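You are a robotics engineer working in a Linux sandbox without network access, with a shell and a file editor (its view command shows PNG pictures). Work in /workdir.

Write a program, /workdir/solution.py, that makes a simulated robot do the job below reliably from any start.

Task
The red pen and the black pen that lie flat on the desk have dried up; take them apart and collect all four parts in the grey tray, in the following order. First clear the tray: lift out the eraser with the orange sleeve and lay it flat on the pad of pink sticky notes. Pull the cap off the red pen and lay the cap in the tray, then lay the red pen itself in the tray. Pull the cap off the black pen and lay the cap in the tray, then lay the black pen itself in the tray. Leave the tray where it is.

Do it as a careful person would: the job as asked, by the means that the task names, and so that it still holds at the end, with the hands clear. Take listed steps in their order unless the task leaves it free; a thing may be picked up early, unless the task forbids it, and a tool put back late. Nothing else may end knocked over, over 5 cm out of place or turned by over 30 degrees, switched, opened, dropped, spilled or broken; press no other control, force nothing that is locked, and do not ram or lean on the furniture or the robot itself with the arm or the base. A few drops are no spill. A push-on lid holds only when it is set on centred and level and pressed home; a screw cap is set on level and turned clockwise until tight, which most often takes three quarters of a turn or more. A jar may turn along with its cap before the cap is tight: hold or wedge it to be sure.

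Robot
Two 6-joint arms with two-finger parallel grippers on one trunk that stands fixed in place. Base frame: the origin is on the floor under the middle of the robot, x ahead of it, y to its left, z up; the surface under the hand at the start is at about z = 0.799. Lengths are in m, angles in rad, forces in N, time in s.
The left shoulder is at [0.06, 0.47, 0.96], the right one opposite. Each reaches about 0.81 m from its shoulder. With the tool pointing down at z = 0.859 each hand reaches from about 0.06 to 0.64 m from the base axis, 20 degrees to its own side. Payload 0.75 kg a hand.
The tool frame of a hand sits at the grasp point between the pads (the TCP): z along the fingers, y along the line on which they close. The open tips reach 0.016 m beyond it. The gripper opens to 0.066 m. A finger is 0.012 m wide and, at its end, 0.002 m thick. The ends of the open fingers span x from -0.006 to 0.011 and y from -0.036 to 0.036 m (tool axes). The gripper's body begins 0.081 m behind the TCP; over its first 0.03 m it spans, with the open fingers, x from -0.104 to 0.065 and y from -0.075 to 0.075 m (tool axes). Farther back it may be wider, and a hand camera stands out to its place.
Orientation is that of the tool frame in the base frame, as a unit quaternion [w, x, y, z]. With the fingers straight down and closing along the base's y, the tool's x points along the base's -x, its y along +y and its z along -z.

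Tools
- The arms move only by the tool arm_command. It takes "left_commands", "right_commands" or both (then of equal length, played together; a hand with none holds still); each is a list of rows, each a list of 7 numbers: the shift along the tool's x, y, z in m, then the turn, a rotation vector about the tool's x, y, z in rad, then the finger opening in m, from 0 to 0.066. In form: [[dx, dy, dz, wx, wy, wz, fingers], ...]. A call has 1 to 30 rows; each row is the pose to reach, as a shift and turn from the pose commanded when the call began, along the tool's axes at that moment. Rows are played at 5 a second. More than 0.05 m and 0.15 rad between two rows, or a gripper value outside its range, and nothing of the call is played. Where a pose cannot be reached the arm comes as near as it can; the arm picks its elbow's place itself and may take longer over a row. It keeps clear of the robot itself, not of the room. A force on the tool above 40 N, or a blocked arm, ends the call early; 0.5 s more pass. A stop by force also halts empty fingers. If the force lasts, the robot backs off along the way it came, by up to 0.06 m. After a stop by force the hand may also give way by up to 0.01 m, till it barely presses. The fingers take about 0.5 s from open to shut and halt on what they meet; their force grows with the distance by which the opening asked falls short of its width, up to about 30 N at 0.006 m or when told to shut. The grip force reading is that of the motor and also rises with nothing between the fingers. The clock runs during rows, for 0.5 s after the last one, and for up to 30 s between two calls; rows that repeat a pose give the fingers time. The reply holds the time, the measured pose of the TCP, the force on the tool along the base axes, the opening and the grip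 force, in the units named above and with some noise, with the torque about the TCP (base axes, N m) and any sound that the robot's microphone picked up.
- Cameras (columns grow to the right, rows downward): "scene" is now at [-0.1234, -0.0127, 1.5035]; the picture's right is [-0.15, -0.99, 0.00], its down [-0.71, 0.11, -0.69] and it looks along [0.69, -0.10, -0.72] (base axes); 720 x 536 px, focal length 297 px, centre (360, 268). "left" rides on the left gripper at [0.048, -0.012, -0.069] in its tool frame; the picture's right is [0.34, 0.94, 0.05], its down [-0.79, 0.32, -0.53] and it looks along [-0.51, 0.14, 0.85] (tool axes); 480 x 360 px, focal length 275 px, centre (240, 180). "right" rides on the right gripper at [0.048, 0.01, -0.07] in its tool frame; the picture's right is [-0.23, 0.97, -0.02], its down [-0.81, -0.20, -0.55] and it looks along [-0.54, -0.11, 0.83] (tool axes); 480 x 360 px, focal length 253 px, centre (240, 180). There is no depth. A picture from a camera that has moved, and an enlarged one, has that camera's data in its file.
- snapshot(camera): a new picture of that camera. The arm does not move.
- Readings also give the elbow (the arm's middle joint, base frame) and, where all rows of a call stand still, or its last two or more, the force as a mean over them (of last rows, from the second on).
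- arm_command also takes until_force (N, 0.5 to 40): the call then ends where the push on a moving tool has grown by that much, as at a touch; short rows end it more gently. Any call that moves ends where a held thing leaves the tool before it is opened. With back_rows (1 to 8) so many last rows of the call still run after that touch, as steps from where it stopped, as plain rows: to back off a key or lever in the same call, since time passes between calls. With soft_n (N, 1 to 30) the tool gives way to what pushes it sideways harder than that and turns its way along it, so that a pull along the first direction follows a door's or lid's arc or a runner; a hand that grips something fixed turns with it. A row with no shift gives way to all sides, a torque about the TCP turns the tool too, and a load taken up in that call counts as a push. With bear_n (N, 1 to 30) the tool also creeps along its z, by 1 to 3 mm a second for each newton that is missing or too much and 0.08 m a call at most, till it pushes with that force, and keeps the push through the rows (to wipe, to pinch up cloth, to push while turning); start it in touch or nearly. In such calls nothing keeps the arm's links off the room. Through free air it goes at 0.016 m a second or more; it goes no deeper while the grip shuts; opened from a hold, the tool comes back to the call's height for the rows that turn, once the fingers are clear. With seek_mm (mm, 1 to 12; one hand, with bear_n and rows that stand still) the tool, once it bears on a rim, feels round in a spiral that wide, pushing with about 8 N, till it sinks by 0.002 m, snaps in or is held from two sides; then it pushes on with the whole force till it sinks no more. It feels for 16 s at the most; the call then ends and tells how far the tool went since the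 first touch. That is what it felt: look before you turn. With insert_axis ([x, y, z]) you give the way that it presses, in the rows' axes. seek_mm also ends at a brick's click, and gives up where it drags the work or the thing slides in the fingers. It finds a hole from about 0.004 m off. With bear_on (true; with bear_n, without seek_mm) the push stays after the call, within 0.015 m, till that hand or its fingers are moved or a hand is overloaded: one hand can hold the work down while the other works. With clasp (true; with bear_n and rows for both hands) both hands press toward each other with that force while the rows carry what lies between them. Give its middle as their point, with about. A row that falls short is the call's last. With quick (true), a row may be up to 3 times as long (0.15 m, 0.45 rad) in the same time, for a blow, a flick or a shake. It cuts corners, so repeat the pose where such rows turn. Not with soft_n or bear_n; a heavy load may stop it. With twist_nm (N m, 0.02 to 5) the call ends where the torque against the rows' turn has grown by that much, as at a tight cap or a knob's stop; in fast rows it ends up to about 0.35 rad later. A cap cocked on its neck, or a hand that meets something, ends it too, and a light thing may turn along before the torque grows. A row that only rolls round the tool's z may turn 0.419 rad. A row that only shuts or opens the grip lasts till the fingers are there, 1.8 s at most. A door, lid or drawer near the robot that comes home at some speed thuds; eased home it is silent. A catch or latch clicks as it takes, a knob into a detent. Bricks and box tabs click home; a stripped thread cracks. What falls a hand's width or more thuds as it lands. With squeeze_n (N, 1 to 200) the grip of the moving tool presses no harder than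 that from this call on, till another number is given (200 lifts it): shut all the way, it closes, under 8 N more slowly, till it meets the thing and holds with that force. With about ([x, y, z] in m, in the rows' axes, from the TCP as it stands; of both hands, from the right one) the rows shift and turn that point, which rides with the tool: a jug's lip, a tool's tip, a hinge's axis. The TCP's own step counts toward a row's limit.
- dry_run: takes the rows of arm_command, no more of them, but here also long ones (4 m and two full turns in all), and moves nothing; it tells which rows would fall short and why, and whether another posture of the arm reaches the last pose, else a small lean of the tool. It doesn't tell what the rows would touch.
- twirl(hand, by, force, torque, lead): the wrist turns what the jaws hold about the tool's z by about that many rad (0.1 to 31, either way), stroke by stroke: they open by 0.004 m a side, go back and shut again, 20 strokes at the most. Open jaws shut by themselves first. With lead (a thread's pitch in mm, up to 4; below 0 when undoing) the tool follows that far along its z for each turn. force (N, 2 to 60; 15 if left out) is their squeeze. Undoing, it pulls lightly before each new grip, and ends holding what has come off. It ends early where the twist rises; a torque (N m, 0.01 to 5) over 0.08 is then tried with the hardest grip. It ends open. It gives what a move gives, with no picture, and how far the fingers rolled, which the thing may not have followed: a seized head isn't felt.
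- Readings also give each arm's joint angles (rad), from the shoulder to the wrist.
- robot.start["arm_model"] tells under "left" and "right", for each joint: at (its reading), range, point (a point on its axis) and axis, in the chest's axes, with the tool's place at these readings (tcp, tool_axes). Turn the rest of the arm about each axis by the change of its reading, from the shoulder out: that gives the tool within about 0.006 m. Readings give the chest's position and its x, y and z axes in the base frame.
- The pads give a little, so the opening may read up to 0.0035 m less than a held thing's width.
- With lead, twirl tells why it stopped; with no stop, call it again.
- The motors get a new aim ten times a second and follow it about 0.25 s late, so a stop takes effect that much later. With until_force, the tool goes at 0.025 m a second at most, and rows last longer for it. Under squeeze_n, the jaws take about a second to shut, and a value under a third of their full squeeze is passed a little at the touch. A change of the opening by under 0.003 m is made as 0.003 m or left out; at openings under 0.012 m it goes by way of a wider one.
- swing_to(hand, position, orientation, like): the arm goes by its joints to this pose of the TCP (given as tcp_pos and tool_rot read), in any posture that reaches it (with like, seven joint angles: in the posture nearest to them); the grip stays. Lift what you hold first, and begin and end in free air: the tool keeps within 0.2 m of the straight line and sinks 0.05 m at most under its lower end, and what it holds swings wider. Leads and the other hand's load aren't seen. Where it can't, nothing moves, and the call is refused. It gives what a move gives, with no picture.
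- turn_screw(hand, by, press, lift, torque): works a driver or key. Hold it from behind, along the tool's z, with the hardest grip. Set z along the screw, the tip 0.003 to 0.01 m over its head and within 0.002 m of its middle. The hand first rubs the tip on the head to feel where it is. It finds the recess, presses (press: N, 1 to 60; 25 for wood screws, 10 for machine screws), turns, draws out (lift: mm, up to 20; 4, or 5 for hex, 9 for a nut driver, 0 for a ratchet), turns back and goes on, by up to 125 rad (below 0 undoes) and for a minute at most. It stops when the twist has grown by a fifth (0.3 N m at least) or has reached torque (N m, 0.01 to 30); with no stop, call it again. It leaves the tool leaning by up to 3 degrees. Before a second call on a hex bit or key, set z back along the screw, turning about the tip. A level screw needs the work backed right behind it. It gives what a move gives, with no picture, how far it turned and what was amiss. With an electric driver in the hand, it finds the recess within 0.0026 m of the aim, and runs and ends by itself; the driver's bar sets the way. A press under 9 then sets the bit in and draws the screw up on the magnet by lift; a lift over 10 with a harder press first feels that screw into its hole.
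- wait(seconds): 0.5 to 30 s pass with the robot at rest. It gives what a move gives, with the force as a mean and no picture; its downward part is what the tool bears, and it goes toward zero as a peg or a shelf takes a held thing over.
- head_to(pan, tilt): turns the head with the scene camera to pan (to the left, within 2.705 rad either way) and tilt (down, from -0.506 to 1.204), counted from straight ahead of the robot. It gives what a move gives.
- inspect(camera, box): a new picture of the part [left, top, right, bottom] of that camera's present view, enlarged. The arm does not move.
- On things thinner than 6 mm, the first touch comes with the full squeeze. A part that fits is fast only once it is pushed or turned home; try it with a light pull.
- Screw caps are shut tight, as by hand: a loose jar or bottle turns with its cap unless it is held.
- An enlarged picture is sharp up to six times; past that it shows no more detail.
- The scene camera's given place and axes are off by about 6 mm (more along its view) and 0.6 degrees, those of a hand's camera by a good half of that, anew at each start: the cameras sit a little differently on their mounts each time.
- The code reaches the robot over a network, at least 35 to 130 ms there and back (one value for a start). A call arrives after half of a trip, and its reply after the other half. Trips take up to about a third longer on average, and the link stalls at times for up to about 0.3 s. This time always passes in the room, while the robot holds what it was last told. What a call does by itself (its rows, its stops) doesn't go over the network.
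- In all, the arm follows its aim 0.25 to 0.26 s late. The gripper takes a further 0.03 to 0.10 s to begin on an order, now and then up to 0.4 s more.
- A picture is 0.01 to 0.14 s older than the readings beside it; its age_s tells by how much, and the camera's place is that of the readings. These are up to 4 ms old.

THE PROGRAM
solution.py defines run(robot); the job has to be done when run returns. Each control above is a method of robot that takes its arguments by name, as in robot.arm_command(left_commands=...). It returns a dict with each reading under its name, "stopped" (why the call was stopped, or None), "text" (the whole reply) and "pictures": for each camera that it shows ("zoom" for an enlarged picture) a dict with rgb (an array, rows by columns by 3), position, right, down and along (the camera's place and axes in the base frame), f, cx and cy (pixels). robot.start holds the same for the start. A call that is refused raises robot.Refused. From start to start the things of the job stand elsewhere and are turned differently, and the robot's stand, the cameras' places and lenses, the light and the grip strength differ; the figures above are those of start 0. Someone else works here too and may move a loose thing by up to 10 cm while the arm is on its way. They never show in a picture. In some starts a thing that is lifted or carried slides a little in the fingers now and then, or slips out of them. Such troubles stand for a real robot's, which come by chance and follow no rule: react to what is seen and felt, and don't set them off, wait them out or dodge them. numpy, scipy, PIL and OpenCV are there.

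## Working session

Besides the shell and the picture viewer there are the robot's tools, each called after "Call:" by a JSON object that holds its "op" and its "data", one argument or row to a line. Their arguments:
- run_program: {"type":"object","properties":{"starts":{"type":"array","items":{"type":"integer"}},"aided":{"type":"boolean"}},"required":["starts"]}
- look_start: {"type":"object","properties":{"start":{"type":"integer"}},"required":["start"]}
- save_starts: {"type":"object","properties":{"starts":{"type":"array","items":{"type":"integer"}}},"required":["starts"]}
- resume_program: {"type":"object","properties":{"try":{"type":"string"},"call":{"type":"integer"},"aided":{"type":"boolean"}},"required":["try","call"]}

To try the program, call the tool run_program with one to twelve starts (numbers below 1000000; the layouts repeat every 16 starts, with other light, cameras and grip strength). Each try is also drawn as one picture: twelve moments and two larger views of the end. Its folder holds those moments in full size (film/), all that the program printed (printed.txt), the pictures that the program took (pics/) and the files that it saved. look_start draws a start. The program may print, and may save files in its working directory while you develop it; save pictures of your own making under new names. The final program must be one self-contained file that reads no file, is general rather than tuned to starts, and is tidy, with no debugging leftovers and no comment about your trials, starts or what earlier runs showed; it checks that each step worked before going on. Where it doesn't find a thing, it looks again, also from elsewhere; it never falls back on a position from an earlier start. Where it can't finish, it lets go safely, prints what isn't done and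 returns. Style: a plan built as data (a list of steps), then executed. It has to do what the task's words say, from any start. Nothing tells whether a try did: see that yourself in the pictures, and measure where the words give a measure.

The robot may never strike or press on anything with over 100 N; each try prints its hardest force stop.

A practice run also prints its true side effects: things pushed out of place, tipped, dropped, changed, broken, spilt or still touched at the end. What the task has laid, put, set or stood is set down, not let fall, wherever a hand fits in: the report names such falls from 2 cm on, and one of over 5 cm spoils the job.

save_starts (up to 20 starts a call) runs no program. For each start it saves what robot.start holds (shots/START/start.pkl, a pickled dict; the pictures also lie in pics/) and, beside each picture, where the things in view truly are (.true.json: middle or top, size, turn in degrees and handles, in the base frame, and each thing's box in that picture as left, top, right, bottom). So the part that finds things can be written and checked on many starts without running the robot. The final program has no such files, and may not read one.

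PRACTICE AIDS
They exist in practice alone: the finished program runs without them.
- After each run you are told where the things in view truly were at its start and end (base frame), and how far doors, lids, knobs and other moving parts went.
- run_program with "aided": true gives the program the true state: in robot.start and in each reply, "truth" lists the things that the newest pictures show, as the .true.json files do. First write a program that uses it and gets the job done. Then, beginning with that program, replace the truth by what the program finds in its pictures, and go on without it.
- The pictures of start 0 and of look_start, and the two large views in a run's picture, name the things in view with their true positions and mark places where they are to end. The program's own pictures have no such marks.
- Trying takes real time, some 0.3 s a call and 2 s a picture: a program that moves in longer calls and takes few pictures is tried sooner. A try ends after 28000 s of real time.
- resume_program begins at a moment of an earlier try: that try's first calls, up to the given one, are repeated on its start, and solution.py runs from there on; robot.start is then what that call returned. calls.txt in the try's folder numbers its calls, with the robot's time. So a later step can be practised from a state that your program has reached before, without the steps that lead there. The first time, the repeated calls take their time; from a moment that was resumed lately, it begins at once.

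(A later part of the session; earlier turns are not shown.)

View /workdir/pics/ends.png

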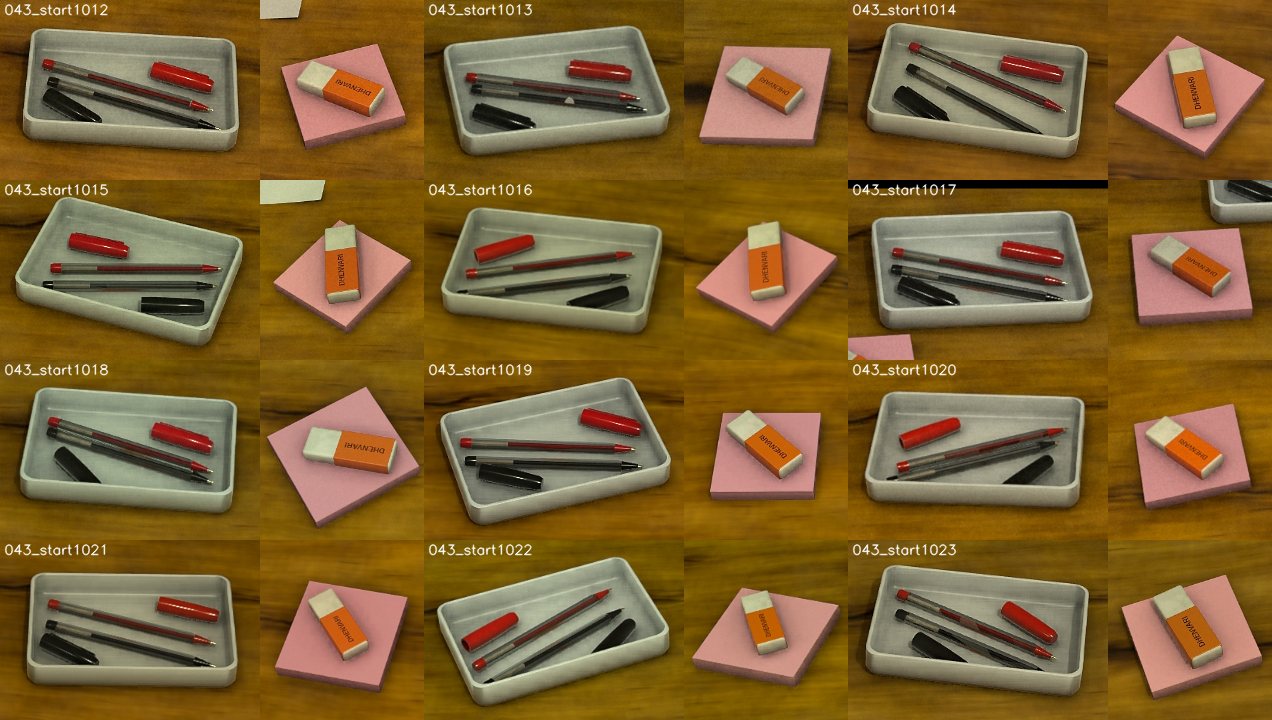

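```bash
cd /workdir && cat src/a_head.py src/e_job.py
```

```text
"""Clear the tray, take the red and the black pen apart and collect the four parts in it.

Things are measured in enlarged pictures of the scene camera, whose frame is the working
frame. A hand finds its true pose in that frame by matching the desk's grain in its own
camera. The tray lies near the end of the arms' reach, so the hands work leaning outward,
and a thing that one hand cannot take all the way is passed on by way of the desk.
"""
import itertools
from copy import copy
from dataclasses import dataclass, replace
from functools import cached_property

import cv2
import numpy as np
from scipy.ndimage import map_coordinates
from scipy.optimize import least_squares
from scipy.spatial.transform import Rotation

PLAN = [
    ("lay", "eraser", "pad"),
    ("uncap", "red"),
    ("lay", "red cap", "tray"),
    ("lay", "red barrel", "tray"),
    ("uncap", "black"),
    ("lay", "black cap", "tray"),
    ("lay", "black barrel", "tray"),
]

ATTEMPTS = 14                           # for each step of the plan
UP = np.array([0.0, 0.0, 1.0])
TIP = np.array([0.007, 0.0, 0.016])     # lowest point of the leaning fingers, tool frame
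ROUGH_DESK = np.array([0.52, 0.0, 0.8])  # where the scene camera first looks for the work
WIDE_OPEN = 0.066
TRAY_FLOOR = 0.004
TRAY_WALL = 0.003
CARRY = 0.042                           # fingertips over the desk, with a load
TRAVEL = 0.068                          # fingertips over the desk, empty


class Setback(Exception):
    """An attempt did not work out; the step starts again with a new look."""


# ---------------------------------------------------------------- the job

def in_work_area(xy):
    return (xy[:, 0] > 0.22) & (xy[:, 0] < 0.8) & (np.abs(xy[:, 1]) < 0.48)


def around(centre, radius):
    return lambda xy: np.linalg.norm(xy - centre, axis=1) < radius


class Job:
    SEEN = 0.37     # least edge contrast of a thing that counts as seen
    SURE = 0.58     # and of one that needs no look elsewhere

    def __init__(self, robot):
        self.link = Link(robot)
        self.last_at = {}           # where to look first for each thing
        self.arms = [Arm(self.link, name, self.last_at) for name in ("left", "right")]
        self.desk_z = ROUGH_DESK[2]
        self.scene = self.desk_map = self.overview = self.slant = None
        self.close_views = []
        self.doubted = []           # things that a hand's camera missed in their places
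        self.laid = set()
        self.tipped = None          # what has to be gripped again to feel that it lies flat
        self.tight = set()          # pens on which a pull has failed
        self.pull_place = None      # where a pen was put for the coming pull
        self.things = {}            # what the latest survey found
        self.first = None           # the first survey's overview and things
        self.capped = {"red": True, "black": True}      # None while in doubt

    # ---- looking

    def enlarge(self, xy, angle):
        """An enlarged scene picture, this angle wide, around a place on the desk."""
        height, width = self.scene.rgb.shape[:2]
        size = np.array([1, height / width]) * np.clip(angle * self.scene.f, width / 6, width)
        corner = np.clip(self.scene.project(at_height(xy, self.desk_z)) - size / 2, 0, [width, height] - size)
        box = [int(v) for v in (*corner, *(corner + size))]
        view = View(self.link.call("inspect", camera="scene", box=box)["pictures"]["zoom"])
        TRACE_VIEW("zoom", view, None)
        return view

    def prepare(self):
        """Aim the head, map the desk, and find the desk's height and the hands' true poses."""
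        start = self.link.robot.start["pictures"]
        first = [(View(start[arm.name]), *arm.read_frame()) for arm in self.arms]
        sight = ROUGH_DESK - start["scene"]["position"]
        self.link.call("head_to", pan=0.0, tilt=float(np.arctan2(-sight[2], sight[0])))
        for arm, picture in zip(self.arms, first):
            self.park(arm)
            arm.mount = mount_error([picture, (View(arm.snapshot()), *arm.read_frame())], arm.width)
        self.scene = View(self.link.call("snapshot", camera="scene")["pictures"]["scene"])
        wide = self.enlarge(ROUGH_DESK[:2], 1.1)
        self.desk_map = DeskMap(wide, self.desk_z)
        for arm in self.arms:
            for x, y in ((0.38, 0.25), (0.42, 0.12), (0.34, 0.18), (0.48, 0.2)):
                arm.go(np.array([x, arm.side * y, self.desk_z + 0.16, -arm.side * 0.7, 0, 0]), 0.02)
                if arm.locate(self.desk_map, 12):
                    break
            else:
                raise Setback(f"the {arm.name} hand's camera did not recognise the desk")
            self.park(arm)
        error = np.mean([arm.offset[2] for arm in self.arms])
        self.desk_z -= error
        for arm in self.arms:
            arm.offset = arm.offset - error * sight / sight[2]
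        self.survey()
        self.desk_map = DeskMap(wide, self.desk_z, self.things.values())
        TRACE("desk", self.desk_z * 1000, [(a.mount * 1000, a.offset * 1000) for a in self.arms])

    def support(self, name, xy):
        """Height of what a thing at this place lies on."""
        if SHAPES[kind_of(name)].grips:
            for base in (self.things.get("tray"), self.things.get("pad")):
                if base and base.distance(xy) < 0:
                    return base.floor
        return self.desk_z

    def close_view(self, xy):
        for centre, view in self.close_views:
            if np.linalg.norm(centre - xy) < 0.055:
                return view
        self.close_views.append((xy, self.enlarge(xy, 0.38)))
        return self.close_views[-1][1]

    def spot(self, view, name, allowed, z):
        """The best match in a view, fitted at the height of what it turns out to lie on."""
        thing = find(view, name, z, allowed, self.others(name))
        if thing and self.support(name, thing.xy) != z:
            thing = find(view, name, self.support(name, thing.xy), around(thing.xy, 0.04), self.others(name))
        TRACE("   spot", name, thing and (thing.xy * 1000, round(np.degrees(thing.yaw)), round(thing.scale, 2), round(thing.score, 2)))
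        return thing

    def spot_near(self, name, xy):
        """The best match near a place. One that lies off the middle may be only part of the thing."""
        for _ in range(2):
            thing = self.spot(self.close_view(xy), name, around(xy, 0.05), self.support(name, xy))
            if not thing or np.linalg.norm(thing.xy - xy) < 0.015:
                break
            xy = thing.xy
        return thing

    def area(self, name, radius, tried):
        """Where a thing may be, apart from places tried. A pen or a part of it stays this near its
        last place, and is not where something else has had its colour from the start."""
        def allowed(xy):
            tests = [in_work_area(xy)] + [~around(centre, 0.04)(xy) for centre in tried]
            if clutter is not None:
                tests.append(around(self.last_at[name], radius)(xy))
                tests.append(view.sample(clutter, at_height(xy[:, None], self.desk_z + 0.005))[:, 0] < 0.4)
            return np.all(tests, axis=0)

        clutter = None
        if self.first and name in self.last_at and kind_of(name) in PEN_KINDS:
            view, things = self.first
            clutter = cv2.dilate(blur(view.colour_map(name, things), 1.5), np.ones((7, 7)))
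        return allowed

    def look_for(self, name, view, radius=0.16):
        """Look closely where a thing last was and, until it clearly shows, where a wider view suggests."""
        found = [name in self.last_at and self.spot_near(name, self.last_at[name])]
        tried = []
        while len(tried) < 3 and not (found[-1] and found[-1].score > (self.SEEN if name in self.laid else self.SURE)):
            rough = self.spot(view, name, self.area(name, radius, tried), self.desk_z)
            if not rough or rough.score < self.SEEN / 2:
                break
            tried.append(rough.xy)
            found.append(self.spot_near(name, rough.xy))
        return max(filter(None, found), key=lambda thing: thing.score, default=None)

    def note(self, thing):
        if thing and thing.score > self.SEEN:
            self.things[thing.name] = thing
            self.last_at[thing.name] = thing.xy

    def survey(self):
        """Take the hands out of the way and see where everything lies."""
        for arm in self.arms:
            self.withdraw(arm)
        self.overview = self.enlarge(ROUGH_DESK[:2], 0.95)
        self.things, self.close_views = {}, []
        for name in ("tray", "pad", "eraser"):
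            if not self.holder(name):
                self.note(self.look_for(name, self.overview))
        for colour in self.capped:
            if self.capped[colour] is None:
                self.capped[colour] = self.looks_capped(colour)
            for part in ["barrel", "cap"] if self.is_uncapped(colour) else ["pen"]:
                if not self.holder(f"{colour} {part}"):
                    self.note(self.look_for(f"{colour} {part}", self.overview))
        self.first = self.first or (self.overview, list(self.things.values()))

    def looks_capped(self, colour):
        """Whether cap and barrel show as one pen; None if the cap does not show."""
        pen, cap, barrel = (self.look_for(f"{colour} {part}", self.overview) for part in ("pen", "cap", "barrel"))
        if not (cap and cap.score > self.SEEN):
            return None
        if not (pen and barrel and pen.score > self.SEEN):
            return False
        return bool(max(pen.distance(cap.xy), pen.distance(barrel.xy)) < 0.002)

    def search(self, name):
        """Find a thing that the survey missed: from a free hand over its last place, in closer
        scene pictures all over the desk, then from the hands over the middle of the desk."""
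        def from_hands(target):
            for arm in sorted(self.arms, key=lambda arm: np.linalg.norm(target - arm.shoulder[:2])):
                if name not in self.things and not arm.load:
                    view = self.look_down(arm, target)
                    self.note(view and self.spot(view, name, around(target, 0.15), self.support(name, target)))

        if name in self.last_at:
            from_hands(self.last_at[name])
        for centre in combinations((0.38, 0.64), (0, -0.28, 0.28)):
            if name not in self.things:
                self.note(self.look_for(name, self.enlarge(centre, 0.55), np.inf))
        from_hands(ROUGH_DESK[:2])
        return self.things.get(name)

    def look_down(self, arm, xy):
        """A view of a place from a hand's camera, or None if the desk is not recognised in it."""
        towards = xy - arm.shoulder[:2]
        heading = np.arctan2(towards[1], towards[0])
        stand = arm.shoulder[:2] + direction(heading) * np.clip(np.linalg.norm(towards) - 0.08, 0.3, 0.55)
        arm.opening = WIDE_OPEN
        arm.go(np.r_[stand, self.desk_z + 0.13, heading, 0, 0], 0.02, 0.03)
        view = arm.locate(self.desk_map)
        self.park(arm)
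        return view

    def need(self, name):
        if name not in self.things and not self.search(name):
            raise Setback(f"the {name} is nowhere to be seen")
        return self.things[name]

    def others(self, name):
        return [thing for thing in self.things.values() if thing.name != name]

    def holder(self, name):
        return next((arm for arm in self.arms if arm.load and arm.load.name == name), None)

    def take_bearings(self, arm):
        """Correct the pose of a hand that is close over its work; from farther back if the
        desk's grain matches only weakly there."""
        for failures, least in enumerate((0.66, 0.58, 0.45)):
            if failures:
                arm.go(shifted(arm.pose, -0.035, 0.012), 0.01)
            view = arm.locate(self.desk_map, 8 if failures else 6, least)
            if view:
                return view
        raise Setback(f"the {arm.name} hand's camera did not recognise the desk")

    def confirm(self, arm, view, thing):
        """See that a thing is still in its place, and correct the hand's pose sideways by it.
        Where the scene camera has overruled a doubt, it is not raised again."""
        shift = displacement(view, thing, self.others(thing.name), arm.pose[3])
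        overruled = any(old.name == thing.name and np.linalg.norm(old.xy - thing.xy) < 0.004 for old in self.doubted)
        if not overruled and (shift is None or np.linalg.norm(shift) > 0.007):
            self.doubted.append(thing)
            raise Setback(f"the {thing.name} does not show where it was")
        if shift is not None:
            arm.offset = arm.offset - at_height(shift, 0.0)

    # ---- moving

    def park(self, arm):
        goal = np.array([0.28, arm.side * 0.47, self.desk_z + 0.19, -arm.side * 0.7, 0, 0])
        if np.linalg.norm(arm.pose[:3] - goal[:3]) > 0.04:
            arm.rise(self.desk_z + CARRY)
            arm.rise(self.desk_z + TRAVEL, 0.04)
            arm.go(goal, 0.03, 0.03)

    def withdraw(self, arm):
        """Clear the view: an empty hand parks, a loaded one waits low over the desk."""
        if not arm.load:
            self.park(arm)
            return
        arm.rise(self.desk_z + CARRY)
        spots = combinations([0.41], arm.side * np.linspace(0.45, 0.25, 5))
        spot = max(spots, key=lambda xy: min(self.desk_map.bare_share(xy, 0.06), 0.85))
        arm.go(np.r_[spot, self.desk_z + CARRY, -arm.side * np.pi / 2, 0, arm.load.lean], 0.02)

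    def approach(self, arm, pose, height):
        """Bring a hand to this height over the desk near a pose, far enough behind it for the
        camera to have bare desk close before it. Gives its view from there."""
        arm.rise(self.desk_z + height)
        stands = [shifted(pose, -back, self.desk_z + height - pose[2]) for back in (0.02, 0.04, 0.06, 0.08)]
        arm.go(max(stands, key=lambda stand: min(self.desk_map.bare_share(stand[:2], 0.05), 0.55)), 0.01, 0.025)
        return self.take_bearings(arm)

    def grasp(self, arm, hold, pose, thing):
        """Take a thing from the desk with the fingertips on it. The tray or the pad they would
        drag along, so there they lift off a little before they close. A touch that comes much
        too early may be on the thing itself, so only a little is learnt from it."""
        arm.opening = hold.width + OPEN_BY
        self.confirm(arm, self.approach(arm, pose, TRAVEL), thing)
        arm.come_over(pose, 0.017)
        self.confirm(arm, arm.view(arm.snapshot()), thing)
        error = arm.sink(pose, touch=True)
        if error > 0.65 * thing.shape.height:
            arm.learn_height(0.003)
            raise Setback(f"the fingers came down on something beside the {hold.name}")
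        arm.learn_height(error)
        if thing.z != self.desk_z:
            arm.lift_off()
            arm.sink(shifted(pose, up=CLEAR if thing.kind in PEN_KINDS else 1.6 * CLEAR), touch=False)
        arm.set_fingers(0)
        TRACE("grasped", hold, arm.width, self.link.readings[arm.name + "_gripper_force"], error * 1000, (arm.pose - pose)[:3] * 1000)
        if not 0.004 < arm.width < 1.5 * hold.width:
            arm.set_fingers(max(arm.width, hold.width) + RELEASE_BY)
            arm.learn_height(-max(error, 0))
            raise Setback(f"the fingers did not close on the {hold.name}")
        arm.load = replace(hold, width=arm.width)
        TRACE_VIEW("held", arm.view(arm.snapshot()), arm)

    def release(self, arm):
        """Let go of what has been set down. A thing on its edge tips over as the fingers draw aside."""
        self.tipped = arm.load.name if arm.load.on_edge else None
        arm.load = None
        arm.set_fingers(arm.width + RELEASE_BY)
        if self.tipped:
            TRACE_VIEW("edge", arm.view(arm.snapshot()), arm)
            arm.move(arm.pose - np.r_[arm.frame()[1][:, 2] * [0.05, 0.05, 0.02], 0, 0, 0], 0.005)
            TRACE_VIEW("edge", arm.view(arm.snapshot()), arm)
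        arm.rise(self.desk_z + CARRY)

    def deliver(self, route, base):
        """Carry what a hand holds, low over the desk, and set it down."""
        arm, name = route.arm, route.hold.name
        view = self.approach(arm, route.leave, CARRY)
        if base:
            self.confirm(arm, view, base)
        arm.come_over(route.leave, 0.025)
        left = arm.sink(route.leave, touch=False)
        TRACE("set down", name, left * 1000, route.rest[:3] * 1000, np.degrees(wrap(route.rest[3])))
        if left > 0.015:
            raise Setback(f"something is in the way under the {name}")
        TRACE_VIEW("down", arm.view(arm.snapshot()), arm)
        self.release(arm)

    def route(self, name, places):
        arm = self.holder(name)
        if not len(places[0]):
            return None
        if arm:
            return best_leave(arm, arm.load, arm.pose, places, self.others(name), self.desk_z)
        return best_route(self.arms, self.need(name), places, self.others(name), self.desk_z)

    def transfer(self, name, route, base=None):
        TRACE("ROUTE", name, route.arm.name, round(route.cost, 1), route.hold, np.degrees(route.take[3:]), np.degrees(route.leave[3:]))
        if not self.holder(name):
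            self.grasp(route.arm, route.hold, route.take, self.things[name])
            if route.arm.load.on_edge:
                raise Setback(f"the {name} stood on its edge and has to be set down another way")
        self.deliver(route, base)

    def desk_places(self, name):
        """Free places on the bare desk, with their costs: midway between the arms is best."""
        rests = combinations(np.arange(0.35, 0.54, 0.02), np.arange(-0.14, 0.15, 0.02), [self.desk_z],
                             np.arange(24) * np.pi / 12)
        along = np.linspace(-0.6, 0.6, 7)[:, None] * SHAPES[kind_of(name)].length
        points = rests[:, None, :2] + along * direction(rests[:, None, 3])
        bare = self.overview.sample(self.overview.wood, at_height(points, self.desk_z)) > 0.5
        if name in self.things:
            bare |= self.things[name].distance(points) < 0.02
        costs = 3 * rest_cost(name, rests, self.others(name), 0.04) + 20 * (1 - bare.mean(axis=1))
        return rests, costs + 5 * np.linalg.norm(rests[:, :2] - [0.42, 0], axis=1)

    def set_aside(self, name):
        """Lay a held thing on the desk."""
        route = self.route(name, usable(*self.desk_places(name), 400))
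        if route:
            self.transfer(name, route)
        else:
            self.let_go()

    def relay(self, name, places):
        """A route to a place on the desk from where the thing can be taken on to the places."""
        rests, costs = self.desk_places(name)
        costs = costs + 20 * np.linalg.norm(rests[:, :2] - [0.46, 0], axis=1)
        best, least = None, np.inf
        for yaw in np.arange(6) * np.pi / 6:
            alike = np.abs(wrap(rests[:, 3] - yaw, np.pi)) < 0.01
            first = self.route(name, usable(rests[alike], costs[alike], 60))
            if first:
                second = best_route(self.arms, first.result, places, self.others(name), self.desk_z)
                if second and first.cost + second.cost < least:
                    best, least = first, first.cost + second.cost
        return best and replace(best, cost=least)

    # ---- the steps: each has a check whether it is done and a go at it

    def places(self, name, base):
        if base.kind == "pad":
            return pad_places(base)
        if self.slant is None:
            self.slant = -min(self.arms, key=lambda arm: np.linalg.norm(base.xy - arm.shoulder[:2])).side
        return tray_places(name, base, self.slant, self.others(name))

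    def overhang(self, thing, base):
        """How far a thing sticks out over the tray or pad. Of a barrel, which fits its ink either
        way round, only what shows its colour counts."""
        points = thing.axis(27)
        if thing.kind == "barrel":
            view = self.close_view(thing.xy)
            colour = view.sample(blur(view.colours[colour_of(thing.name)], 3), at_height(points[None], thing.z + 0.004))
            points = np.vstack([thing.xy, points[colour[0] > 0.2]])
        return base.distance(points).max()

    def is_laid(self, name, base_name):
        """A thing that was let go of in the tray and shows nowhere is hidden by the others there."""
        if self.holder(name) or name == self.tipped:
            return False
        if name in self.laid and not {name, base_name} <= self.things.keys():
            return True
        base, thing = self.need(base_name), self.search(name)
        if thing:
            TRACE("overhang", name, self.overhang(thing, base) * 1000, base.local(thing.xy) * 1000)
            done = self.overhang(thing, base) < (0.002 if name in self.laid else 0.0)
        else:
            TRACE("HIDDEN", name)
            done = base.kind == "tray" and name in self.last_at and base.distance(self.last_at[name]) < 0
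        (self.laid.add if done else self.laid.discard)(name)
        return done

    def lay(self, name, base_name):
        base = self.need(base_name)
        places = self.places(name, base)
        route = self.route(name, places)
        if route is None or route.cost > 10:
            detour = self.relay(name, places)
            TRACE("relay?", route and route.cost, detour and detour.cost)
            if detour and (route is None or detour.cost < route.cost):
                route, base = detour, None
        if route is None:
            raise Setback(f"no hand can bring the {name} to the {base_name}")
        self.transfer(name, route, base)

    def is_uncapped(self, colour):
        return self.capped[colour] is False

    def uncap(self, colour):
        """Pull a pen apart where it lies or, if the hands would be awkward there, first move it."""
        def pulls(rests):
            return best_pull(self.arms, colour, pen.name in self.tight, rests, self.others(pen.name), self.desk_z)

        pen = self.need(f"{colour} pen")
        (cost,), (roles,) = pulls(rest_of(pen))
        TRACE("pull cost", cost)
        arranged = self.pull_place and np.abs(pen.axis() - self.pull_place.axis()).max() < 0.015
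        if cost > 3 and not (arranged and np.isfinite(cost)):
            rests, costs = self.desk_places(pen.name)
            route = self.route(pen.name, usable(rests, costs + 2 * pulls(rests)[0], 100))
            if route and route.cost < 2 * cost:
                self.pull_place = route.result
                self.transfer(pen.name, route)
                return
        if not np.isfinite(cost):
            raise Setback(f"the hands cannot both reach the {pen.name}")
        try:
            for arm, hold in roles:
                self.grasp(arm, hold, hold.poses(rest_of(pen))[0], pen)
            self.capped[colour] = self.pull_place = None
            self.pull(pen)
        except Setback:
            self.let_go()
            raise
        self.capped[colour] = False
        (barrel_arm, _), (cap_arm, _) = roles
        cap_arm.load = replace(cap_arm.load, along=0.0)
        self.put_down(barrel_arm)
        self.release(barrel_arm)

    def pull(self, pen):
        """Both hands hold the pen. They lift it, and the arm that is less stretched draws its part
        away, without corrections on the way: these would work the pen loose in the fingers."""
        def apart():
            return np.linalg.norm(puller.pose[:2] - keeper.pose[:2])

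        self.level()
        puller, keeper = sorted(self.arms, key=lambda arm: -arm.joints(*arm.read_frame())[1])
        start, braced = apart(), pen.name in self.tight
        for rows in self.braced_pull() if braced else ({puller: puller.rows_back(0.006)} for _ in range(20)):
            reply = self.move_both(rows)
            popped = "pop" in reply["text"]
            TRACE("pull", (apart() - start) * 1000, keeper.pose[:3] * 1000, puller.pose[2] * 1000, keeper.force, puller.force)
            if popped or reply["stopped"] or apart() > start + (0.014 if braced else 0.008):
                break
        if braced or not popped:
            self.relax()
            self.level()
        if not popped:
            self.tight.add(pen.name)
            raise Setback("the cap did not come off")
        if apart() < start + PULL_STROKE - 0.012:
            puller.go(shifted(puller.pose, apart() - start - PULL_STROKE + 0.008), 0.008, 0.005)

    def braced_pull(self):
        """Rows, call by call, for a cap that holds better than the grip. Both hands roll about the
        pen and rest the lower fingertip on the desk, whose push adds to the grip. Then they pull
        ever harder, mostly from the waist, which has the least friction."""
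        def rolled(arm):
            return np.r_[arm.pose[:4], -arm.side * BRACE_TILT, arm.pose[5]]

        def force(arm, pull):
            waist = arm.joints(*arm.read_frame())[0][0]
            return np.r_[spin(np.array([0.3, -arm.side]) * pull, waist), BRACE_PUSH]

        yield {arm: arm.rows(rolled(arm), 0.01) for arm in self.arms}
        for pull in np.arange(-8, 35, 2).clip(0, 30):
            yield {arm: arm.rows_straining(force(arm, pull)) for arm in self.arms}

    def level(self):
        """Bring both hands upright and just clear of the desk."""
        def goal(pose):
            return np.r_[pose[:2], self.desk_z + 0.01, pose[3], 0, pose[5]]

        for _ in range(4):
            if any(arm.pose[2] < self.desk_z + 0.006 or abs(arm.pose[4]) > 0.1 for arm in self.arms):
                self.move_both({arm: arm.rows(goal(arm.pose), 0.05) for arm in self.arms})

    def relax(self):
        """Take the tension out of a pull."""
        for _ in range(12):
            taut = [arm for arm in self.arms if np.abs(arm.torques(arm.force)).max() > 3]
            if taut:
                self.move_both({arm: arm.rows_straining(np.zeros(3)) for arm in taut})

    def move_both(self, rows):
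        """Play the rows of each arm together; the shorter list waits at its end."""
        count = max(map(len, rows.values()))
        reply = self.link.call("arm_command", **{
            arm.name + "_commands": (own + own[-1:] * count)[:count] for arm, own in rows.items()})
        for arm in self.arms:
            arm.check_load()
        return reply

    def put_down(self, arm):
        """Lower what a hand holds straight onto what is under it."""
        pose = arm.pose
        pose[2] = self.support(arm.load.name, pose[:2]) + 0.001
        arm.sink(pose, touch=False)

    def let_go(self):
        """Set down whatever is still held, and open the fingers."""
        for arm in self.arms:
            try:
                if arm.load:
                    self.put_down(arm)
            except Setback as setback:
                print(setback)
        for arm in self.arms:
            arm.load = None
            if arm.opening == 0:
                arm.set_fingers(arm.width + OPEN_BY)

    def carry_out(self, plan):
        """Look, have a go at the first step that is not done, and look again, until all are done
        or one has had its attempts. Gives the steps that are left."""
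        checks = {"lay": self.is_laid, "uncap": self.is_uncapped}
        actions = {"lay": self.lay, "uncap": self.uncap}
        attempts = dict.fromkeys(plan, 0)
        pending = list(plan)
        while attempts[pending[0]] <= ATTEMPTS:
            try:
                self.survey()
                pending = list(plan)
                while pending and checks[pending[0][0]](*pending[0][1:]):
                    pending.pop(0)
                if not pending or attempts[pending[0]] == ATTEMPTS:
                    break
                action, *subject = pending[0]
                in_the_way = [arm.load.name for arm in self.arms if arm.load and arm.load.name not in subject]
                TRACE("STEP", pending[0], attempts[pending[0]], "t", self.link.readings["t"], in_the_way)
                if in_the_way:
                    self.set_aside(in_the_way[0])
                else:
                    actions[action](*subject)
                self.doubted.clear()
            except (Setback, self.link.robot.Refused) as trouble:
                print(f"Trying to {describe(*pending[0])}: {trouble}")
            attempts[pending[0]] += 1
        return pending


def describe(action, name, base=None):
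    if action == "uncap":
        return f"pull the cap off the {name} pen"
    return f"lay the {name} {'in' if base == 'tray' else 'on'} the {base}"


def run(robot):
    job = Job(robot)
    pending = PLAN
    try:
        job.prepare()
        pending = job.carry_out(PLAN)
        job.let_go()
        for arm in job.arms:
            job.park(arm)
    except (Setback, robot.Refused) as trouble:
        print(trouble)
    for step in pending:
        print("Not done:", describe(*step))
    if not pending:
        print("Done: the eraser lies on the pad and the four parts lie in the tray.")
```

```bash
cd /workdir && cat dev/t.sh; source dev/t.sh; t 043_start1014 355 525 | cut -c1-220 | grep -v "   spot" | head -150
```

```text
t () 
{ 
    awk -F'[][]' -v a=$2 -v b=$3 '$2>=a && $2<=b' runs/$1/trace.txt | grep -v "spot\|overhang" | cut -c1-175;
    echo
}
[355]   move right [ 353.2 -109.2  795.1] [92.   0.3 31.9] err [-0.1  0.1  1.3] [ 0.1 -0.1  0.1] [2.3, 0.5, 9.6] [-12.9 -13.6] 0.026
[356]   move right [ 353.1 -109.1  794.4] [92.1  0.2 32. ] err [0.3 0.1 2. ] [ 0.1 -0.   0.2] [1.5, -2.0, 12.5] [-16.1 -14. ] 0.026
[357] grasped Hold(name='black barrel', along=0.0, skew=3.141592653589793, lean=0.5585053606381855, width=0.008389752784818693) 0.007 28.9 0.339 [ 2.5 -0.6 -0.2]
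[359]   move right [ 355.1 -109.5  838.1] [91.7 -0.  32. ] err [-1.9 -0.5 -3.4] [ 0.6  0.2 -0. ] [-1.5, -1.9, -10.4] [ 8.1 13.7] 0.007
[360]   move right [ 581.7 -183.7  838.1] [73.3  0.  32. ] err [-4.   1.8 -6.4] [-0.2  0.7  0.3] [-21.8, -6.9, 2.2] [-9.6 11.5] 0.007
[361] align 0.84 [0.1 0.1 0.2] [-0.3 -2.7 -0.3] 2
[361] still there? tray 0.935 0.356 [0. 0.]
[362]   move right [ 601.8 -116.6  844.6] [73.3  0.  32. ] err [ 1.  -1.2 -1.1] [0.1 0.1 0. ] [-26.5, -13.9, 0.1] [-8.8 10.3] 0.007
[363]   move right [ 604.6 -107.1  831.6] [73.3  0.  32. ] err [ 0.3  0.6 -0.1] [ 0.1  0.1 -0.1] [-27.7, -14.9, 0.1] [-8.1 10.6] 0.007
[364]   move right [ 604.9 -106.4  827.5] [73.4  0.1 31.9] err [ 0.  -0.3  0.2] [-0.  -0.1  0.1] [-3.6, -1.6, 3.8] [-9.4 -5.3] 0.007
[365]   move right [ 604.9 -106.7  823.7] [73.4 -0.  32. ] err [-2.1 -0.5 -3.2] [ 0.   0.6 -0.5] [-6.4, -2.8, 4.5] [-10.8  -5.1] 0.007
[366]   move right [ 602.8 -107.2  816.5] [73.4  0.6 31.5] err [1.  0.9 2.4] [ 0.  -0.3  0.4] [7.4, 3.7, 5.3] [-10.1 -12.6] 0.007
[367]   move right [ 603.8 -106.3  814.9] [73.4  0.3 31.9] err [ 0.1 -0.3 -0.2] [ 0.   0.1 -0.1] [4.1, 1.9, 4.9] [-10.  -10.4] 0.006
[368]   move right [ 603.9 -106.6  810.7] [73.5  0.4 31.8] err [0.4 0.3 0.9] [0.  0.  0.2] [6.6, 2.9, 6.1] [-11.6 -13.5] 0.006
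[369]   move right [ 604.3 -106.3  807.6] [73.5  0.4 32. ] err [-0.7 -0.5 -0.3] [-0.  -0.  -0.2] [-5.5, -3.2, 3.9] [-9.5 -4. ] 0.006
[369] set down black barrel 0.701 [ 604.6 -107.1  800.1] -106.667
[372]   move right [ 603.2 -107.2  838.1] [73.3  0.5 31.5] err [ 0.2  1.  -5.3] [ 0.   0.3 -0.2] [-3.6, -0.8, -9.0] [11.1 14.1] 0.013
[373]   move right [ 603.2 -107.2  838.1] [73.3  0.5 31.5] err [-0.3  0.5  0.8] [ 0.1 -0.1  0.1] [31.3, 16.6, -2.9] [ 8.7 -9.1] 0.013
[374]   move right [ 595.1 -110.8  864.1] [73.4  0.4 31.6] err [1.  1.2 1.8] [ 0.  -0.2  0.4] [26.8, 14.7, -2.9] [ 9.9 -6.2] 0.013
[375]   move right [ 280.  -470.   986.1] [40.1  0.   0. ] err [ 3.   1.9 24.6] [-0.3  0.1  1.8] [12.8, 0.8, 4.7] [  4.1 -10.3] 0.013
[379] STEP ('lay', 'black barrel', 'tray') 1 t 406.6 []
[379] ROUTE black barrel right 6.3 Hold(name='black barrel', along=0.015, skew=3.141592653589793, lean=0.5585053606381855, width=0.008480000000000001) [57.6  0.  32. ] [73.5  
[380]   move right [ 583.7 -141.9  864.1] [57.6  0.  32. ] err [ -9.5  -3.7 -24. ] [ 0.   0.2 -2. ] [-19.0, -9.9, 1.7] [-9.4 10.2] 0.026
[381]   move right [ 583.7 -141.9  864.1] [57.6  0.  32. ] err [ 0.9  1.5 -2.6] [ 0.2 -0.   0.2] [-2.3, 0.6, -7.8] [ 8.2 11.4] 0.026
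[382] align 0.86 [-0.9  0.5 -0.3] [-0.1 -0.4 -1.7] 2
[382] still there? black barrel 0.414 0.628 [-4.  1.]
[383]   move right [621.2 -82.8 849.8] [57.6  0.  32. ] err [ 0.9 -1.1  1.7] [ 0.  -0.2  0.2] [-27.4, -17.9, -0.3] [-9.4  7.8] 0.026
[384]   move right [626.6 -74.3 817.1] [57.6  0.  32. ] err [-0.5 -1.  -0.5] [ 0.2  0.  -0.2] [-27.2, -17.8, 3.3] [-12.2   3.5] 0.026
[385] still there? black barrel 0.328 0.602 [4.  9.5]
[385] PRINT Trying to lay the black barrel in the tray: the black barrel does not show where it was
[386]   move right [626.1 -75.3 838.1] [57.8  0.  31.8] err [ 0.8  1.4 -6.9] [-0.   0.1 -0.2] [-2.0, -2.0, -8.7] [11.2 13.2] 0.026
[387] NOTE arm_command stopped in row 1 (right hand): the force on the tool passed its limit at 40 N (the readings are from after the stop); the commanded pose is now the meas
[387]   move right [626.1 -75.3 838.1] [57.8  0.  31.8] err [0.2 0.6 6.6] [-0.3 -0.1  0.3] [-26.9, -16.3, -0.2] [-8.7  5.7] 0.026
[388] NOTE arm_command stopped in row 3 (right hand): the force on the tool passed its limit at 40 N (the readings are from after the stop); the commanded pose is now the meas
[388]   move right [606.  -87.3 864.1] [57.5 -0.1 32.1] err [ 12.4   8.2 -16.3] [ 0.2  0.4 -0.6] [-29.9, -17.6, -1.6] [-7.5 10. ] 0.026
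[389]   move right [606.  -87.3 864.1] [57.5 -0.1 32.1] err [-0.6 -0.6 -9.3] [-0.1  0.4 -0.7] [29.6, 17.9, -3.4] [10.8 -7.6] 0.026
[390]   move right [606.  -87.3 864.1] [57.5 -0.1 32.1] err [-0.1  0.5  0.4] [-0.  -0.3  0. ] [29.6, 16.4, -1.1] [  7.8 -10.3] 0.026
[391]   move right [ 280.  -470.   986.1] [40.1  0.   0. ] err [ 5.   2.3 19.3] [-0.1  0.4  2.8] [13.0, 2.3, 3.8] [ 4.7 -9.1] 0.026
[395] STEP ('lay', 'black barrel', 'tray') 2 t 430.8 []
[395] ROUTE black barrel right 6.0 Hold(name='black barrel', along=0.015, skew=3.141592653589793, lean=0.5585053606381855, width=0.008480000000000001) [57.2  0.  32. ] [73.2  
[396]   move right [ 583.9 -140.5  864.1] [57.2  0.  32. ] err [-11.8  -4.5 -25.4] [ 0.1  0.5 -2. ] [-17.4, -9.8, 1.8] [-9.2  9.6] 0.026
[397]   move right [ 583.9 -140.5  864.1] [57.2  0.  32. ] err [ 0.7  1.9 -3.1] [ 0.3  0.1 -0.1] [-1.8, -0.4, -9.1] [10.1 13.4] 0.026
[398] align 0.85 [ 0.1 -0.1 -0.1] [-1.   0.8 -0.7] 2
[398] still there? black barrel 0.352 0.691 [0. 2.]
[399]   move right [621.9 -81.7 850.3] [57.2  0.  32. ] err [ 1.1 -1.4  0.5] [-0.2 -0.4  0.2] [-28.7, -16.8, -0.5] [-9.3  8.1] 0.026
[400]   move right [627.3 -73.3 817.1] [57.2  0.  32. ] err [ 0.8 -0.2 -0. ] [-0.  -0.1 -0.2] [-20.5, -13.7, 3.1] [-11.    0.8] 0.026
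[401] still there? black barrel 0.34 0.585 [0.  6.5]
[402] NOTE arm_command stopped in row 1 (right hand): the force on the tool passed its limit at 40 N (the readings are from after the stop); the commanded pose is now the meas
[402]   move right [627.3 -73.3 813.1] [57.2  0.  32. ] err [-0.1 -0.4 -3.8] [ 0.   0.  -0.4] [-8.8, -4.9, 0.9] [-5.2  0.8] 0.026
[403]   move right [627.3 -73.7 805.3] [57.2  0.  31.6] err [-0.3 -0.1  0.4] [ 0.   0.1 -0.1] [-0.6, 1.0, 4.8] [-10.5  -8.5] 0.026
[404]   move right [626.9 -73.8 801.7] [57.2  0.1 31.5] err [0.5 0.6 1.4] [0.1 0.  0.1] [6.7, 3.6, 5.7] [-11.3 -12.4] 0.026
[405]   move right [627.4 -73.2 801.1] [57.3  0.1 31.6] err [-0.3 -0.2 -0.8] [-0.1  0.   0. ] [1.9, 1.5, 5.2] [-11.   -9.9] 0.026
[406]   move right [627.1 -73.4 798.3] [57.2  0.1 31.7] err [0.6 0.4 1.3] [ 0.  -0.2  0.3] [16.1, 10.1, 7.7] [-13.8 -19.8] 0.026
[407]   move right [627.7 -73.  797.6] [57.2 -0.  32. ] err [0.1 0.  2. ] [0.  0.1 0.1] [8.7, 5.2, 7.8] [-14.7 -16.7] 0.026
[408]   move right [627.8 -73.  801.3] [57.2  0.  32. ] err [-0.4 -0.5 -0.9] [-0.1  0.  -0.3] [-19.1, -11.8, -0.7] [-3.4  8. ] 0.026
[409]   move right [627.4 -73.5 801.6] [57.2  0.1 31.8] err [1.1 0.7 1.1] [ 0.1 -0.2  0.1] [18.9, 11.4, -2.2] [ 2.9 -5.2] 0.026
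[410] grasped Hold(name='black barrel', along=0.015, skew=3.141592653589793, lean=0.5585053606381855, width=0.008480000000000001) 0.007 28.5 -0.523 [0.4 0.3 2. ]
[412]   move right [627.7 -73.1 838.1] [57.2  0.  31.9] err [2.5 1.7 5.2] [ 0.1 -0.3  0.5] [-3.2, -1.6, -9.4] [12.1 14.4] 0.007
[413]   move right [ 580.6 -178.4  838.1] [73.2  9.  32. ] err [ 1.2 -0.1  9.1] [-0.4 -0.2  0.7] [24.9, 9.0, -5.2] [10.5 -8. ] 0.007
[414] align 0.85 [ 0.9 -0.2  0.4] [-6.5  4.6  3.9] 2
[414] still there? tray 0.395 0.484 [-4. 16.]
[414] PRINT Trying to lay the black barrel in the tray: the tray does not show where it was
[415]   move right [ 410.  -400.   838.1] [90.  0. 32.] err [ 1.3  3.4 14.9] [-0.3 -0.6  1.5] [15.2, -0.4, -7.7] [ 7.9 -8.6] 0.007
[418] STEP ('lay', 'black barrel', 'tray') 3 t 461.4 []
[418] ROUTE black barrel right 0.7 Hold(name='black barrel', along=0.015, skew=3.141592653589793, lean=0.5585053606381855, width=0.0067) [89.7 -0.6 33.5] [59.4  9.  32. ]
[419]   move right [ 567.1 -168.3  838.1] [59.4  9.  32. ] err [ -6.1  -2.9 -15.6] [ 0.4 -0.3 -1. ] [-19.3, -9.4, 2.0] [-8.4 12.3] 0.007
[420]   move right [ 567.1 -168.3  838.1] [59.4  9.  32. ] err [ 1.3  1.3 -1.3] [ 0.2  0.  -0.5] [-5.6, -1.2, -8.6] [ 8.7 15. ] 0.007
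[421] align 0.79 [-0.4  0.4 -0.2] [-0.7  0.  -1.5] 2
[421] still there? tray 0.921 0.402 [ 0.  -0.5]
[422]   move right [ 592.6 -125.3  841.7] [59.4  9.  32. ] err [ 0.2 -1.8 -1.5] [-0.5  0.2 -0.4] [-24.6, -12.4, 0.4] [-8.4 11.7] 0.007
[423]   move right [ 597.7 -116.7  828.7] [59.4  9.  32. ] err [-0.4  0.2 -0.6] [ 0.1 -0.   0.1] [-24.0, -13.0, 1.0] [-8.3 10.7] 0.007
[424]   move right [ 597.3 -116.5  824.1] [59.5  9.  32.1] err [1.4 0.5 1.5] [ 0.  -0.1  0.2] [-1.6, -0.9, 4.0] [-9.2 -6.2] 0.007
[425]   move right [ 598.7 -115.9  821.6] [59.6  8.8 32.3] err [-0.  -0.1  0.3] [-0.2  0.1 -0.1] [6.7, 2.5, 6.1] [-11.3 -13.7] 0.007
[426]   move right [ 598.7 -116.   817.9] [59.3  8.9 32.2] err [0.  0.4 2.8] [ 0.1 -0.   0.3] [6.1, 2.5, 7.5] [-13.6 -15.6] 0.007
[427]   move right [ 598.7 -115.7  816.7] [59.4  8.9 32.4] err [0.1 0.4 1.1] [-0.2  0.2  0.1] [5.6, 0.9, 8.5] [-15.3 -16.5] 0.007
[428]   move right [ 598.8 -115.2  813.8] [59.3  9.1 32.5] err [0.5 0.4 0.2] [-0.  -0.1  0.1] [6.3, 1.4, 7.8] [-14.2 -16. ] 0.007
[429]   move right [ 599.3 -114.8  810. ] [59.3  9.  32.6] err [-0.6 -0.1 -0.9] [0.1 0.1 0. ] [0.1, 0.5, 7.2] [-13.9 -11.9] 0.007
[430]   move right [ 598.7 -114.9  805.1] [59.4  9.1 32.7] err [-0.   0.7  2.3] [ 0.  -0.2  0.1] [-2.4, -2.6, 10.0] [-18.6 -14. ] 0.007
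[431]   move right [ 598.6 -114.2  803.7] [59.4  8.9 32.7] err [1.1 0.5 3.9] [ 0.  -0.1  0.3] [-5.1, -4.1, 12.0] [-22.  -15.3] 0.007
[431] set down black barrel 3.93 [ 605.3 -103.8  800.1] -120.614
[434]   move right [ 598.7 -114.4  838.1] [60.   8.7 32.8] err [-0.4 -0.2 -8.2] [-0.1  0.1 -0.5] [-3.3, -0.5, -8.9] [10.8 13.9] 0.014
[435]   move right [ 598.7 -114.4  838.1] [60.   8.7 32.8] err [1.2 0.9 2.2] [-0.2 -0.   0.2] [22.1, 11.6, -5.7] [10.7 -3.5] 0.014
[436]   move right [ 599.8 -113.6  864.1] [59.8  8.7 33. ] err [-0.4 -0.  -2.1] [-0.   0.1 -0.2] [-2.5, -1.6, -9.9] [12.1 15.2] 0.014
[437]   move right [ 280.  -470.   986.1] [40.1  0.   0. ] err [ 2.8  3.8 23.7] [-0.3  0.3  2.3] [12.9, 1.2, 4.6] [  4.2 -10.2] 0.014
[441] STEP ('lay', 'red barrel', 'tray') 2 t 484.9 []
[441] ROUTE red barrel right 5.7 Hold(name='red barrel', along=-0.015, skew=0.0, lean=0.6457718232379019, width=0.007694509819585404) [72.5  0.  37. ] [64.3  0.  37. ]
[442]   move right [ 574.7 -206.2  864.1] [72.5  0.  37. ] err [ -9.2  -3.1 -19.7] [-0.3  0.6 -1.1] [-17.9, -5.5, 1.7] [-8.3 11.2] 0.026
[443]   move right [ 574.7 -206.2  864.1] [72.5  0.  37. ] err [2.2 1.4 1.1] [ 0.4 -0.1  0.2] [-5.0, -0.7, -7.6] [ 6.7 13.2] 0.026
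[444] align 0.85 [ 0.6 -0.5 -0. ] [0.9 0.6 0.4] 2
[444] still there? red barrel 0.078 0.534 [4. 7.]
[444] PRINT Trying to lay the red barrel in the tray: the red barrel does not show where it was
[445]   move right [ 280.  -470.   986.1] [40.1  0.   0. ] err [ 5.8  2.7 18.5] [-0.3  0.   2.2] [12.8, 1.5, 4.0] [ 4.3 -9.7] 0.026
[449] STEP ('lay', 'red barrel', 'tray') 3 t 499.8 []
[449] ROUTE red barrel right 5.8 Hold(name='red barrel', along=-0.015, skew=0.0, lean=0.5585053606381855, width=0.007694708858452231) [73.2  0.  32. ] [64.4  0.  32. ]
[450]   move right [ 574.7 -206.3  864.1] [73.2  0.  32. ] err [-11.4  -3.5 -24.1] [-0.   0.8 -1.7] [-19.4, -7.0, 1.1] [-8.3 12.2] 0.026
[451]   move right [ 574.7 -206.3  864.1] [73.2  0.  32. ] err [ 0.9  1.5 -2.5] [ 0.4  0.2 -0. ] [0.4, 0.6, -8.5] [ 9.5 10.9] 0.026
[452] align 0.86 [-0.1  0.2  0.1] [-0.4 -0.8 -0.3] 2
[452] still there? red barrel 0.052 0.568 [4. 4.]
[453]   move right [ 580.5 -187.2  817.1] [73.2  0.  32. ] err [-3.2 -2.1  2.6] [ 0.1  0.3 -0. ] [-18.5, -8.4, 3.4] [-10.2   9. ] 0.026
[454]   move right [ 580.5 -187.2  817.1] [73.2  0.  32. ] err [-0.   0.7 -0.6] [ 0.2 -0.   0.1] [-19.3, -8.9, 3.6] [-10.5   9.4] 0.026
[455] still there? red barrel 0.018 0.568 [0.  1.5]
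[456]   move right [ 580.4 -186.5  812.5] [73.4 -0.  32.1] err [2.7 0.4 1.9] [-0.3 -0.6  0.3] [-5.0, -2.9, 3.9] [-9.  -2.3] 0.026
[457]   move right [ 583.1 -186.   810.4] [73.1 -0.6 32.4] err [-1.5 -0.1 -0.8] [ 0.   0.2 -0. ] [-1.3, -1.5, 4.3] [-9.  -5.7] 0.026
[458]   move right [ 581.6 -186.1  805.6] [73.1 -0.4 32.4] err [-2.1 -0.3 -1.5] [ 0.1  0.5 -0.5] [-2.6, -2.1, 4.9] [-10.   -5.4] 0.026
[459]   move right [ 579.5 -186.4  801.1] [73.2  0.1 31.9] err [ 0.1  0.1 -0.4] [ 0.1 -0.1  0.1] [-0.6, -1.8, 5.9] [-11.3  -8.2] 0.026
[460]   move right [ 579.6 -186.3  798.7] [73.3 -0.  32. ] err [ 0.8 -0.   0.5] [-0.1 -0.1 -0.1] [2.1, -0.6, 4.7] [-9.3 -8.9] 0.026
[461]   move right [ 580.4 -186.3  797.2] [73.3 -0.1 31.9] err [ 0.1 -0.1  0.3] [ 0.  -0.1  0.1] [3.5, 1.1, 6.1] [-11.2 -12.3] 0.026
[462]   move right [ 580.6 -186.4  795.5] [73.3 -0.2 32. ] err [0.1 0.1 2. ] [0. 0. 0.] [0.1, -1.6, 7.6] [-13.7 -11.1] 0.026
[463]   move right [ 580.7 -186.3  801.3] [73.3 -0.2 32. ] err [ 0.9  0.7 -1.4] [-0.3 -0.1  0.2] [13.3, 4.8, 0.6] [ -2.6 -13. ] 0.026
[464]   move right [ 581.6 -185.6  801.1] [73.  -0.2 32.2] err [-0.1 -0.1 -1.1] [0. 0. 0.] [5.9, 2.2, -7.0] [7.8 3.6] 0.026
[465]   move right [ 581.5 -185.7  801.2] [73.  -0.2 32.2] err [-1.4 -0.7 -1.1] [ 0.   0.3 -0.2] [-2.2, -1.1, -7.6] [ 8.1 11.3] 0.026
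[466]   move right [ 580.1 -186.4  801.3] [73.   0.1 31.9] err [ 0.   0.4 -0.8] [ 0.  -0.1  0.1] [4.5, 2.9, -8.1] [9.4 5.9] 0.026
[467]   move right [ 580.2 -186.   801.7] [73.1 -0.  32.1] err [-0.1  0.2 -0. ] [-0.1  0.  -0. ] [3.0, 2.1, -8.5] [9.8 7.8] 0.026
[468] grasped Hold(name='red barrel', along=-0.015, skew=0.0, lean=0.5585053606381855, width=0.007694708858452231) 0.0 22.7 -2.64 [-0.7  1.4  1.7]
[469] PRINT Trying to lay the red barrel in the tray: the fingers did not close on the red barrel
[470]   move right [ 578.8 -185.9  838.1] [73.3  0.3 32. ] err [ 1.5  1.1 -1. ] [-0.1  0.1  0.1] [-2.9, -1.9, -9.3] [10.2 14.5] 0.015
[471]   move right [ 580.2 -184.7  864.1] [73.1  0.4 32. ] err [ 1.1  0.3 -0.5] [-0.  -0.2  0. ] [-0.2, 0.6, -8.2] [ 9.2 11. ] 0.015
[472]   move right [ 280.  -470.   986.1] [40.1  0.   0. ] err [ 4.2  3.5 21.7] [-0.2 -0.4  2.5] [13.1, 2.4, 3.7] [ 4.8 -9.2] 0.015
[476] STEP ('lay', 'red barrel', 'tray') 4 t 533.4 []
[476] ROUTE red barrel right 5.9 Hold(name='red barrel', along=-0.015, skew=3.141592653589793, lean=0.5585053606381855, width=0.0075817755875510736) [60.6  9.  32. ] [59.4 -9.
[477]   move right [ 571.9 -185.5  864.1] [60.6  9.  32. ] err [-11.9  -3.9 -24.2] [-0.5  0.7 -1.9] [-19.4, -8.6, 1.6] [-8.9 11.6] 0.026
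[478]   move right [ 571.9 -185.5  864.1] [60.6  9.  32. ] err [ 1.1  0.6 -2.9] [ 0.1  0.2 -0.1] [-2.5, -0.1, -9.5] [10.4 14.2] 0.026
[479] align 0.83 [-0.1  0.2  0.1] [-0.3  0.2 -0.3] 2
[479] still there? red barrel 0.157 0.816 [4. 0.]
[479] PRINT Trying to lay the red barrel in the tray: the red barrel does not show where it was
[480]   move right [ 280.  -470.   986.1] [40.1  0.   0. ] err [ 5.7  2.1 19.4] [-0.   0.2  2.5] [13.1, 2.0, 3.5] [ 4.8 -9. ] 0.026
[483] STEP ('lay', 'red barrel', 'tray') 5 t 548.7 []
[483] ROUTE red barrel right 6.0 Hold(name='red barrel', along=-0.015, skew=3.141592653589793, lean=0.5585053606381855, width=0.007578554431567858) [60.6  9.  32. ] [59.6 -9. 
[484]   move right [ 572.  -185.6  864.1] [60.6  9.  32. ] err [ -9.2  -3.5 -23.9] [-0.2  0.4 -1.7] [-18.4, -7.9, 1.7] [-8.8 10.5] 0.026
[485]   move right [ 572.  -185.6  864.1] [60.6  9.  32. ] err [ 0.5  2.  -1. ] [-0.1  0.2 -0.1] [-3.0, -0.5, -9.1] [ 9.6 14. ] 0.026
[486] align 0.83 [-0.2  0.  -0.1] [0.1 0.4 0.2] 2
[486] still there? red barrel 0.179 0.815 [4.  0.5]
[487]   move right [ 596.5 -142.   853.3] [60.6  9.  32. ] err [-0.4 -2.6 -0.8] [0.1 0.  0. ] [-23.7, -11.0, 0.3] [-8.6 10.8] 0.026
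[488]   move right [ 601.4 -133.3  819.1] [60.6  9.  32. ] err [-0.5 -1.  -0.7] [ 0.   0.2 -0.4] [-23.2, -11.2, 3.0] [-10.4   8. ] 0.026
[489] still there? red barrel 0.214 0.587 [ 4. 16.]
[490]   move right [ 600.9 -134.2  814.4] [60.7  9.2 31.6] err [0.7 1.2 1.2] [ 0.1 -0.2  0.3] [-8.2, -3.8, 3.4] [-9.  -1.3] 0.026
[491]   move right [ 601.6 -133.   811.6] [60.8  9.  31.9] err [0.8 0.7 1. ] [-0.1 -0.4  0.2] [5.8, 1.1, 5.3] [-10.4 -12. ] 0.026
[492]   move right [ 602.4 -132.3  808.6] [60.7  8.6 32. ] err [-0.3 -0.5 -0.1] [0. 0. 0.] [6.3, 2.3, 6.0] [-11.4 -13.7] 0.026
[493]   move right [ 602.1 -132.8  804.5] [60.7  8.6 32. ] err [0.3 0.5 1.1] [-0.1  0.   0. ] [5.0, 1.8, 6.1] [-11.8 -13. ] 0.026
[494]   move right [ 602.4 -132.3  803.1] [60.6  8.6 32.1] err [0.6 0.2 2.3] [-0.  -0.1  0.2] [3.9, 0.9, 8.1] [-15.  -15.2] 0.026
[495]   move right [ 603.  -132.1  803.1] [60.6  8.5 32.2] err [0.3 0.6 2.5] [ 0.2 -0.1  0.3] [3.3, -0.3, 9.4] [-17.1 -16.5] 0.026
[496]   move right [ 603.3 -131.5  803.3] [60.8  8.5 32.5] err [-0.1  0.2 -1.1] [0.  0.1 0.1] [-10.5, -5.3, 2.7] [-7.8  1.7] 0.026
[497]   move right [ 603.2 -131.3  803.4] [60.8  8.6 32.6] err [ 0.1 -0.  -1. ] [-0.1 -0.1  0. ] [4.7, 2.1, -2.3] [ 1.3 -0.6] 0.026
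[498]   move right [ 603.3 -131.3  803.6] [60.7  8.4 32.6] err [-0.7 -0.7 -0.7] [-0.1  0.2 -0.6] [6.6, 2.7, -6.6] [8.2 4.7] 0.026
[499]   move right [ 602.6 -132.   804.1] [60.6  8.6 32.1] err [ 0.2  0.2 -0.9] [-0.  -0.1  0.1] [-5.5, -2.6, -7.2] [ 8.1 13. ] 0.026
[500]   move right [ 602.8 -131.8  804.4] [60.6  8.6 32.2] err [ 0.4 -0.1 -0.1] [ 0.2 -0.   0. ] [8.1, 3.5, -8.8] [11.8  7. ] 0.026
[501] grasped Hold(name='red barrel', along=-0.015, skew=3.141592653589793, lean=0.5585053606381855, width=0.007578554431567858) 0.006 28.6 3.51 [1.7 1.4 3.7]
[503]   move right [ 603.1 -131.9  838.1] [60.6  8.6 32. ] err [2.3 1.9 9.1] [ 0.2 -0.6  1.3] [-2.5, 0.0, -8.2] [ 9.6 12.4] 0.006
[504]   move right [ 597.7 -162.1  838.1] [59.6 -9.  32. ] err [-0.6 -1.9  4.9] [ 0.1 -0.1 -0.3] [23.7, 10.0, -4.6] [  8.8 -12.1] 0.006
[505] align 0.8 [-0.6  0.4 -0.5] [ 1.1 -2.4 -2.8] 2
```

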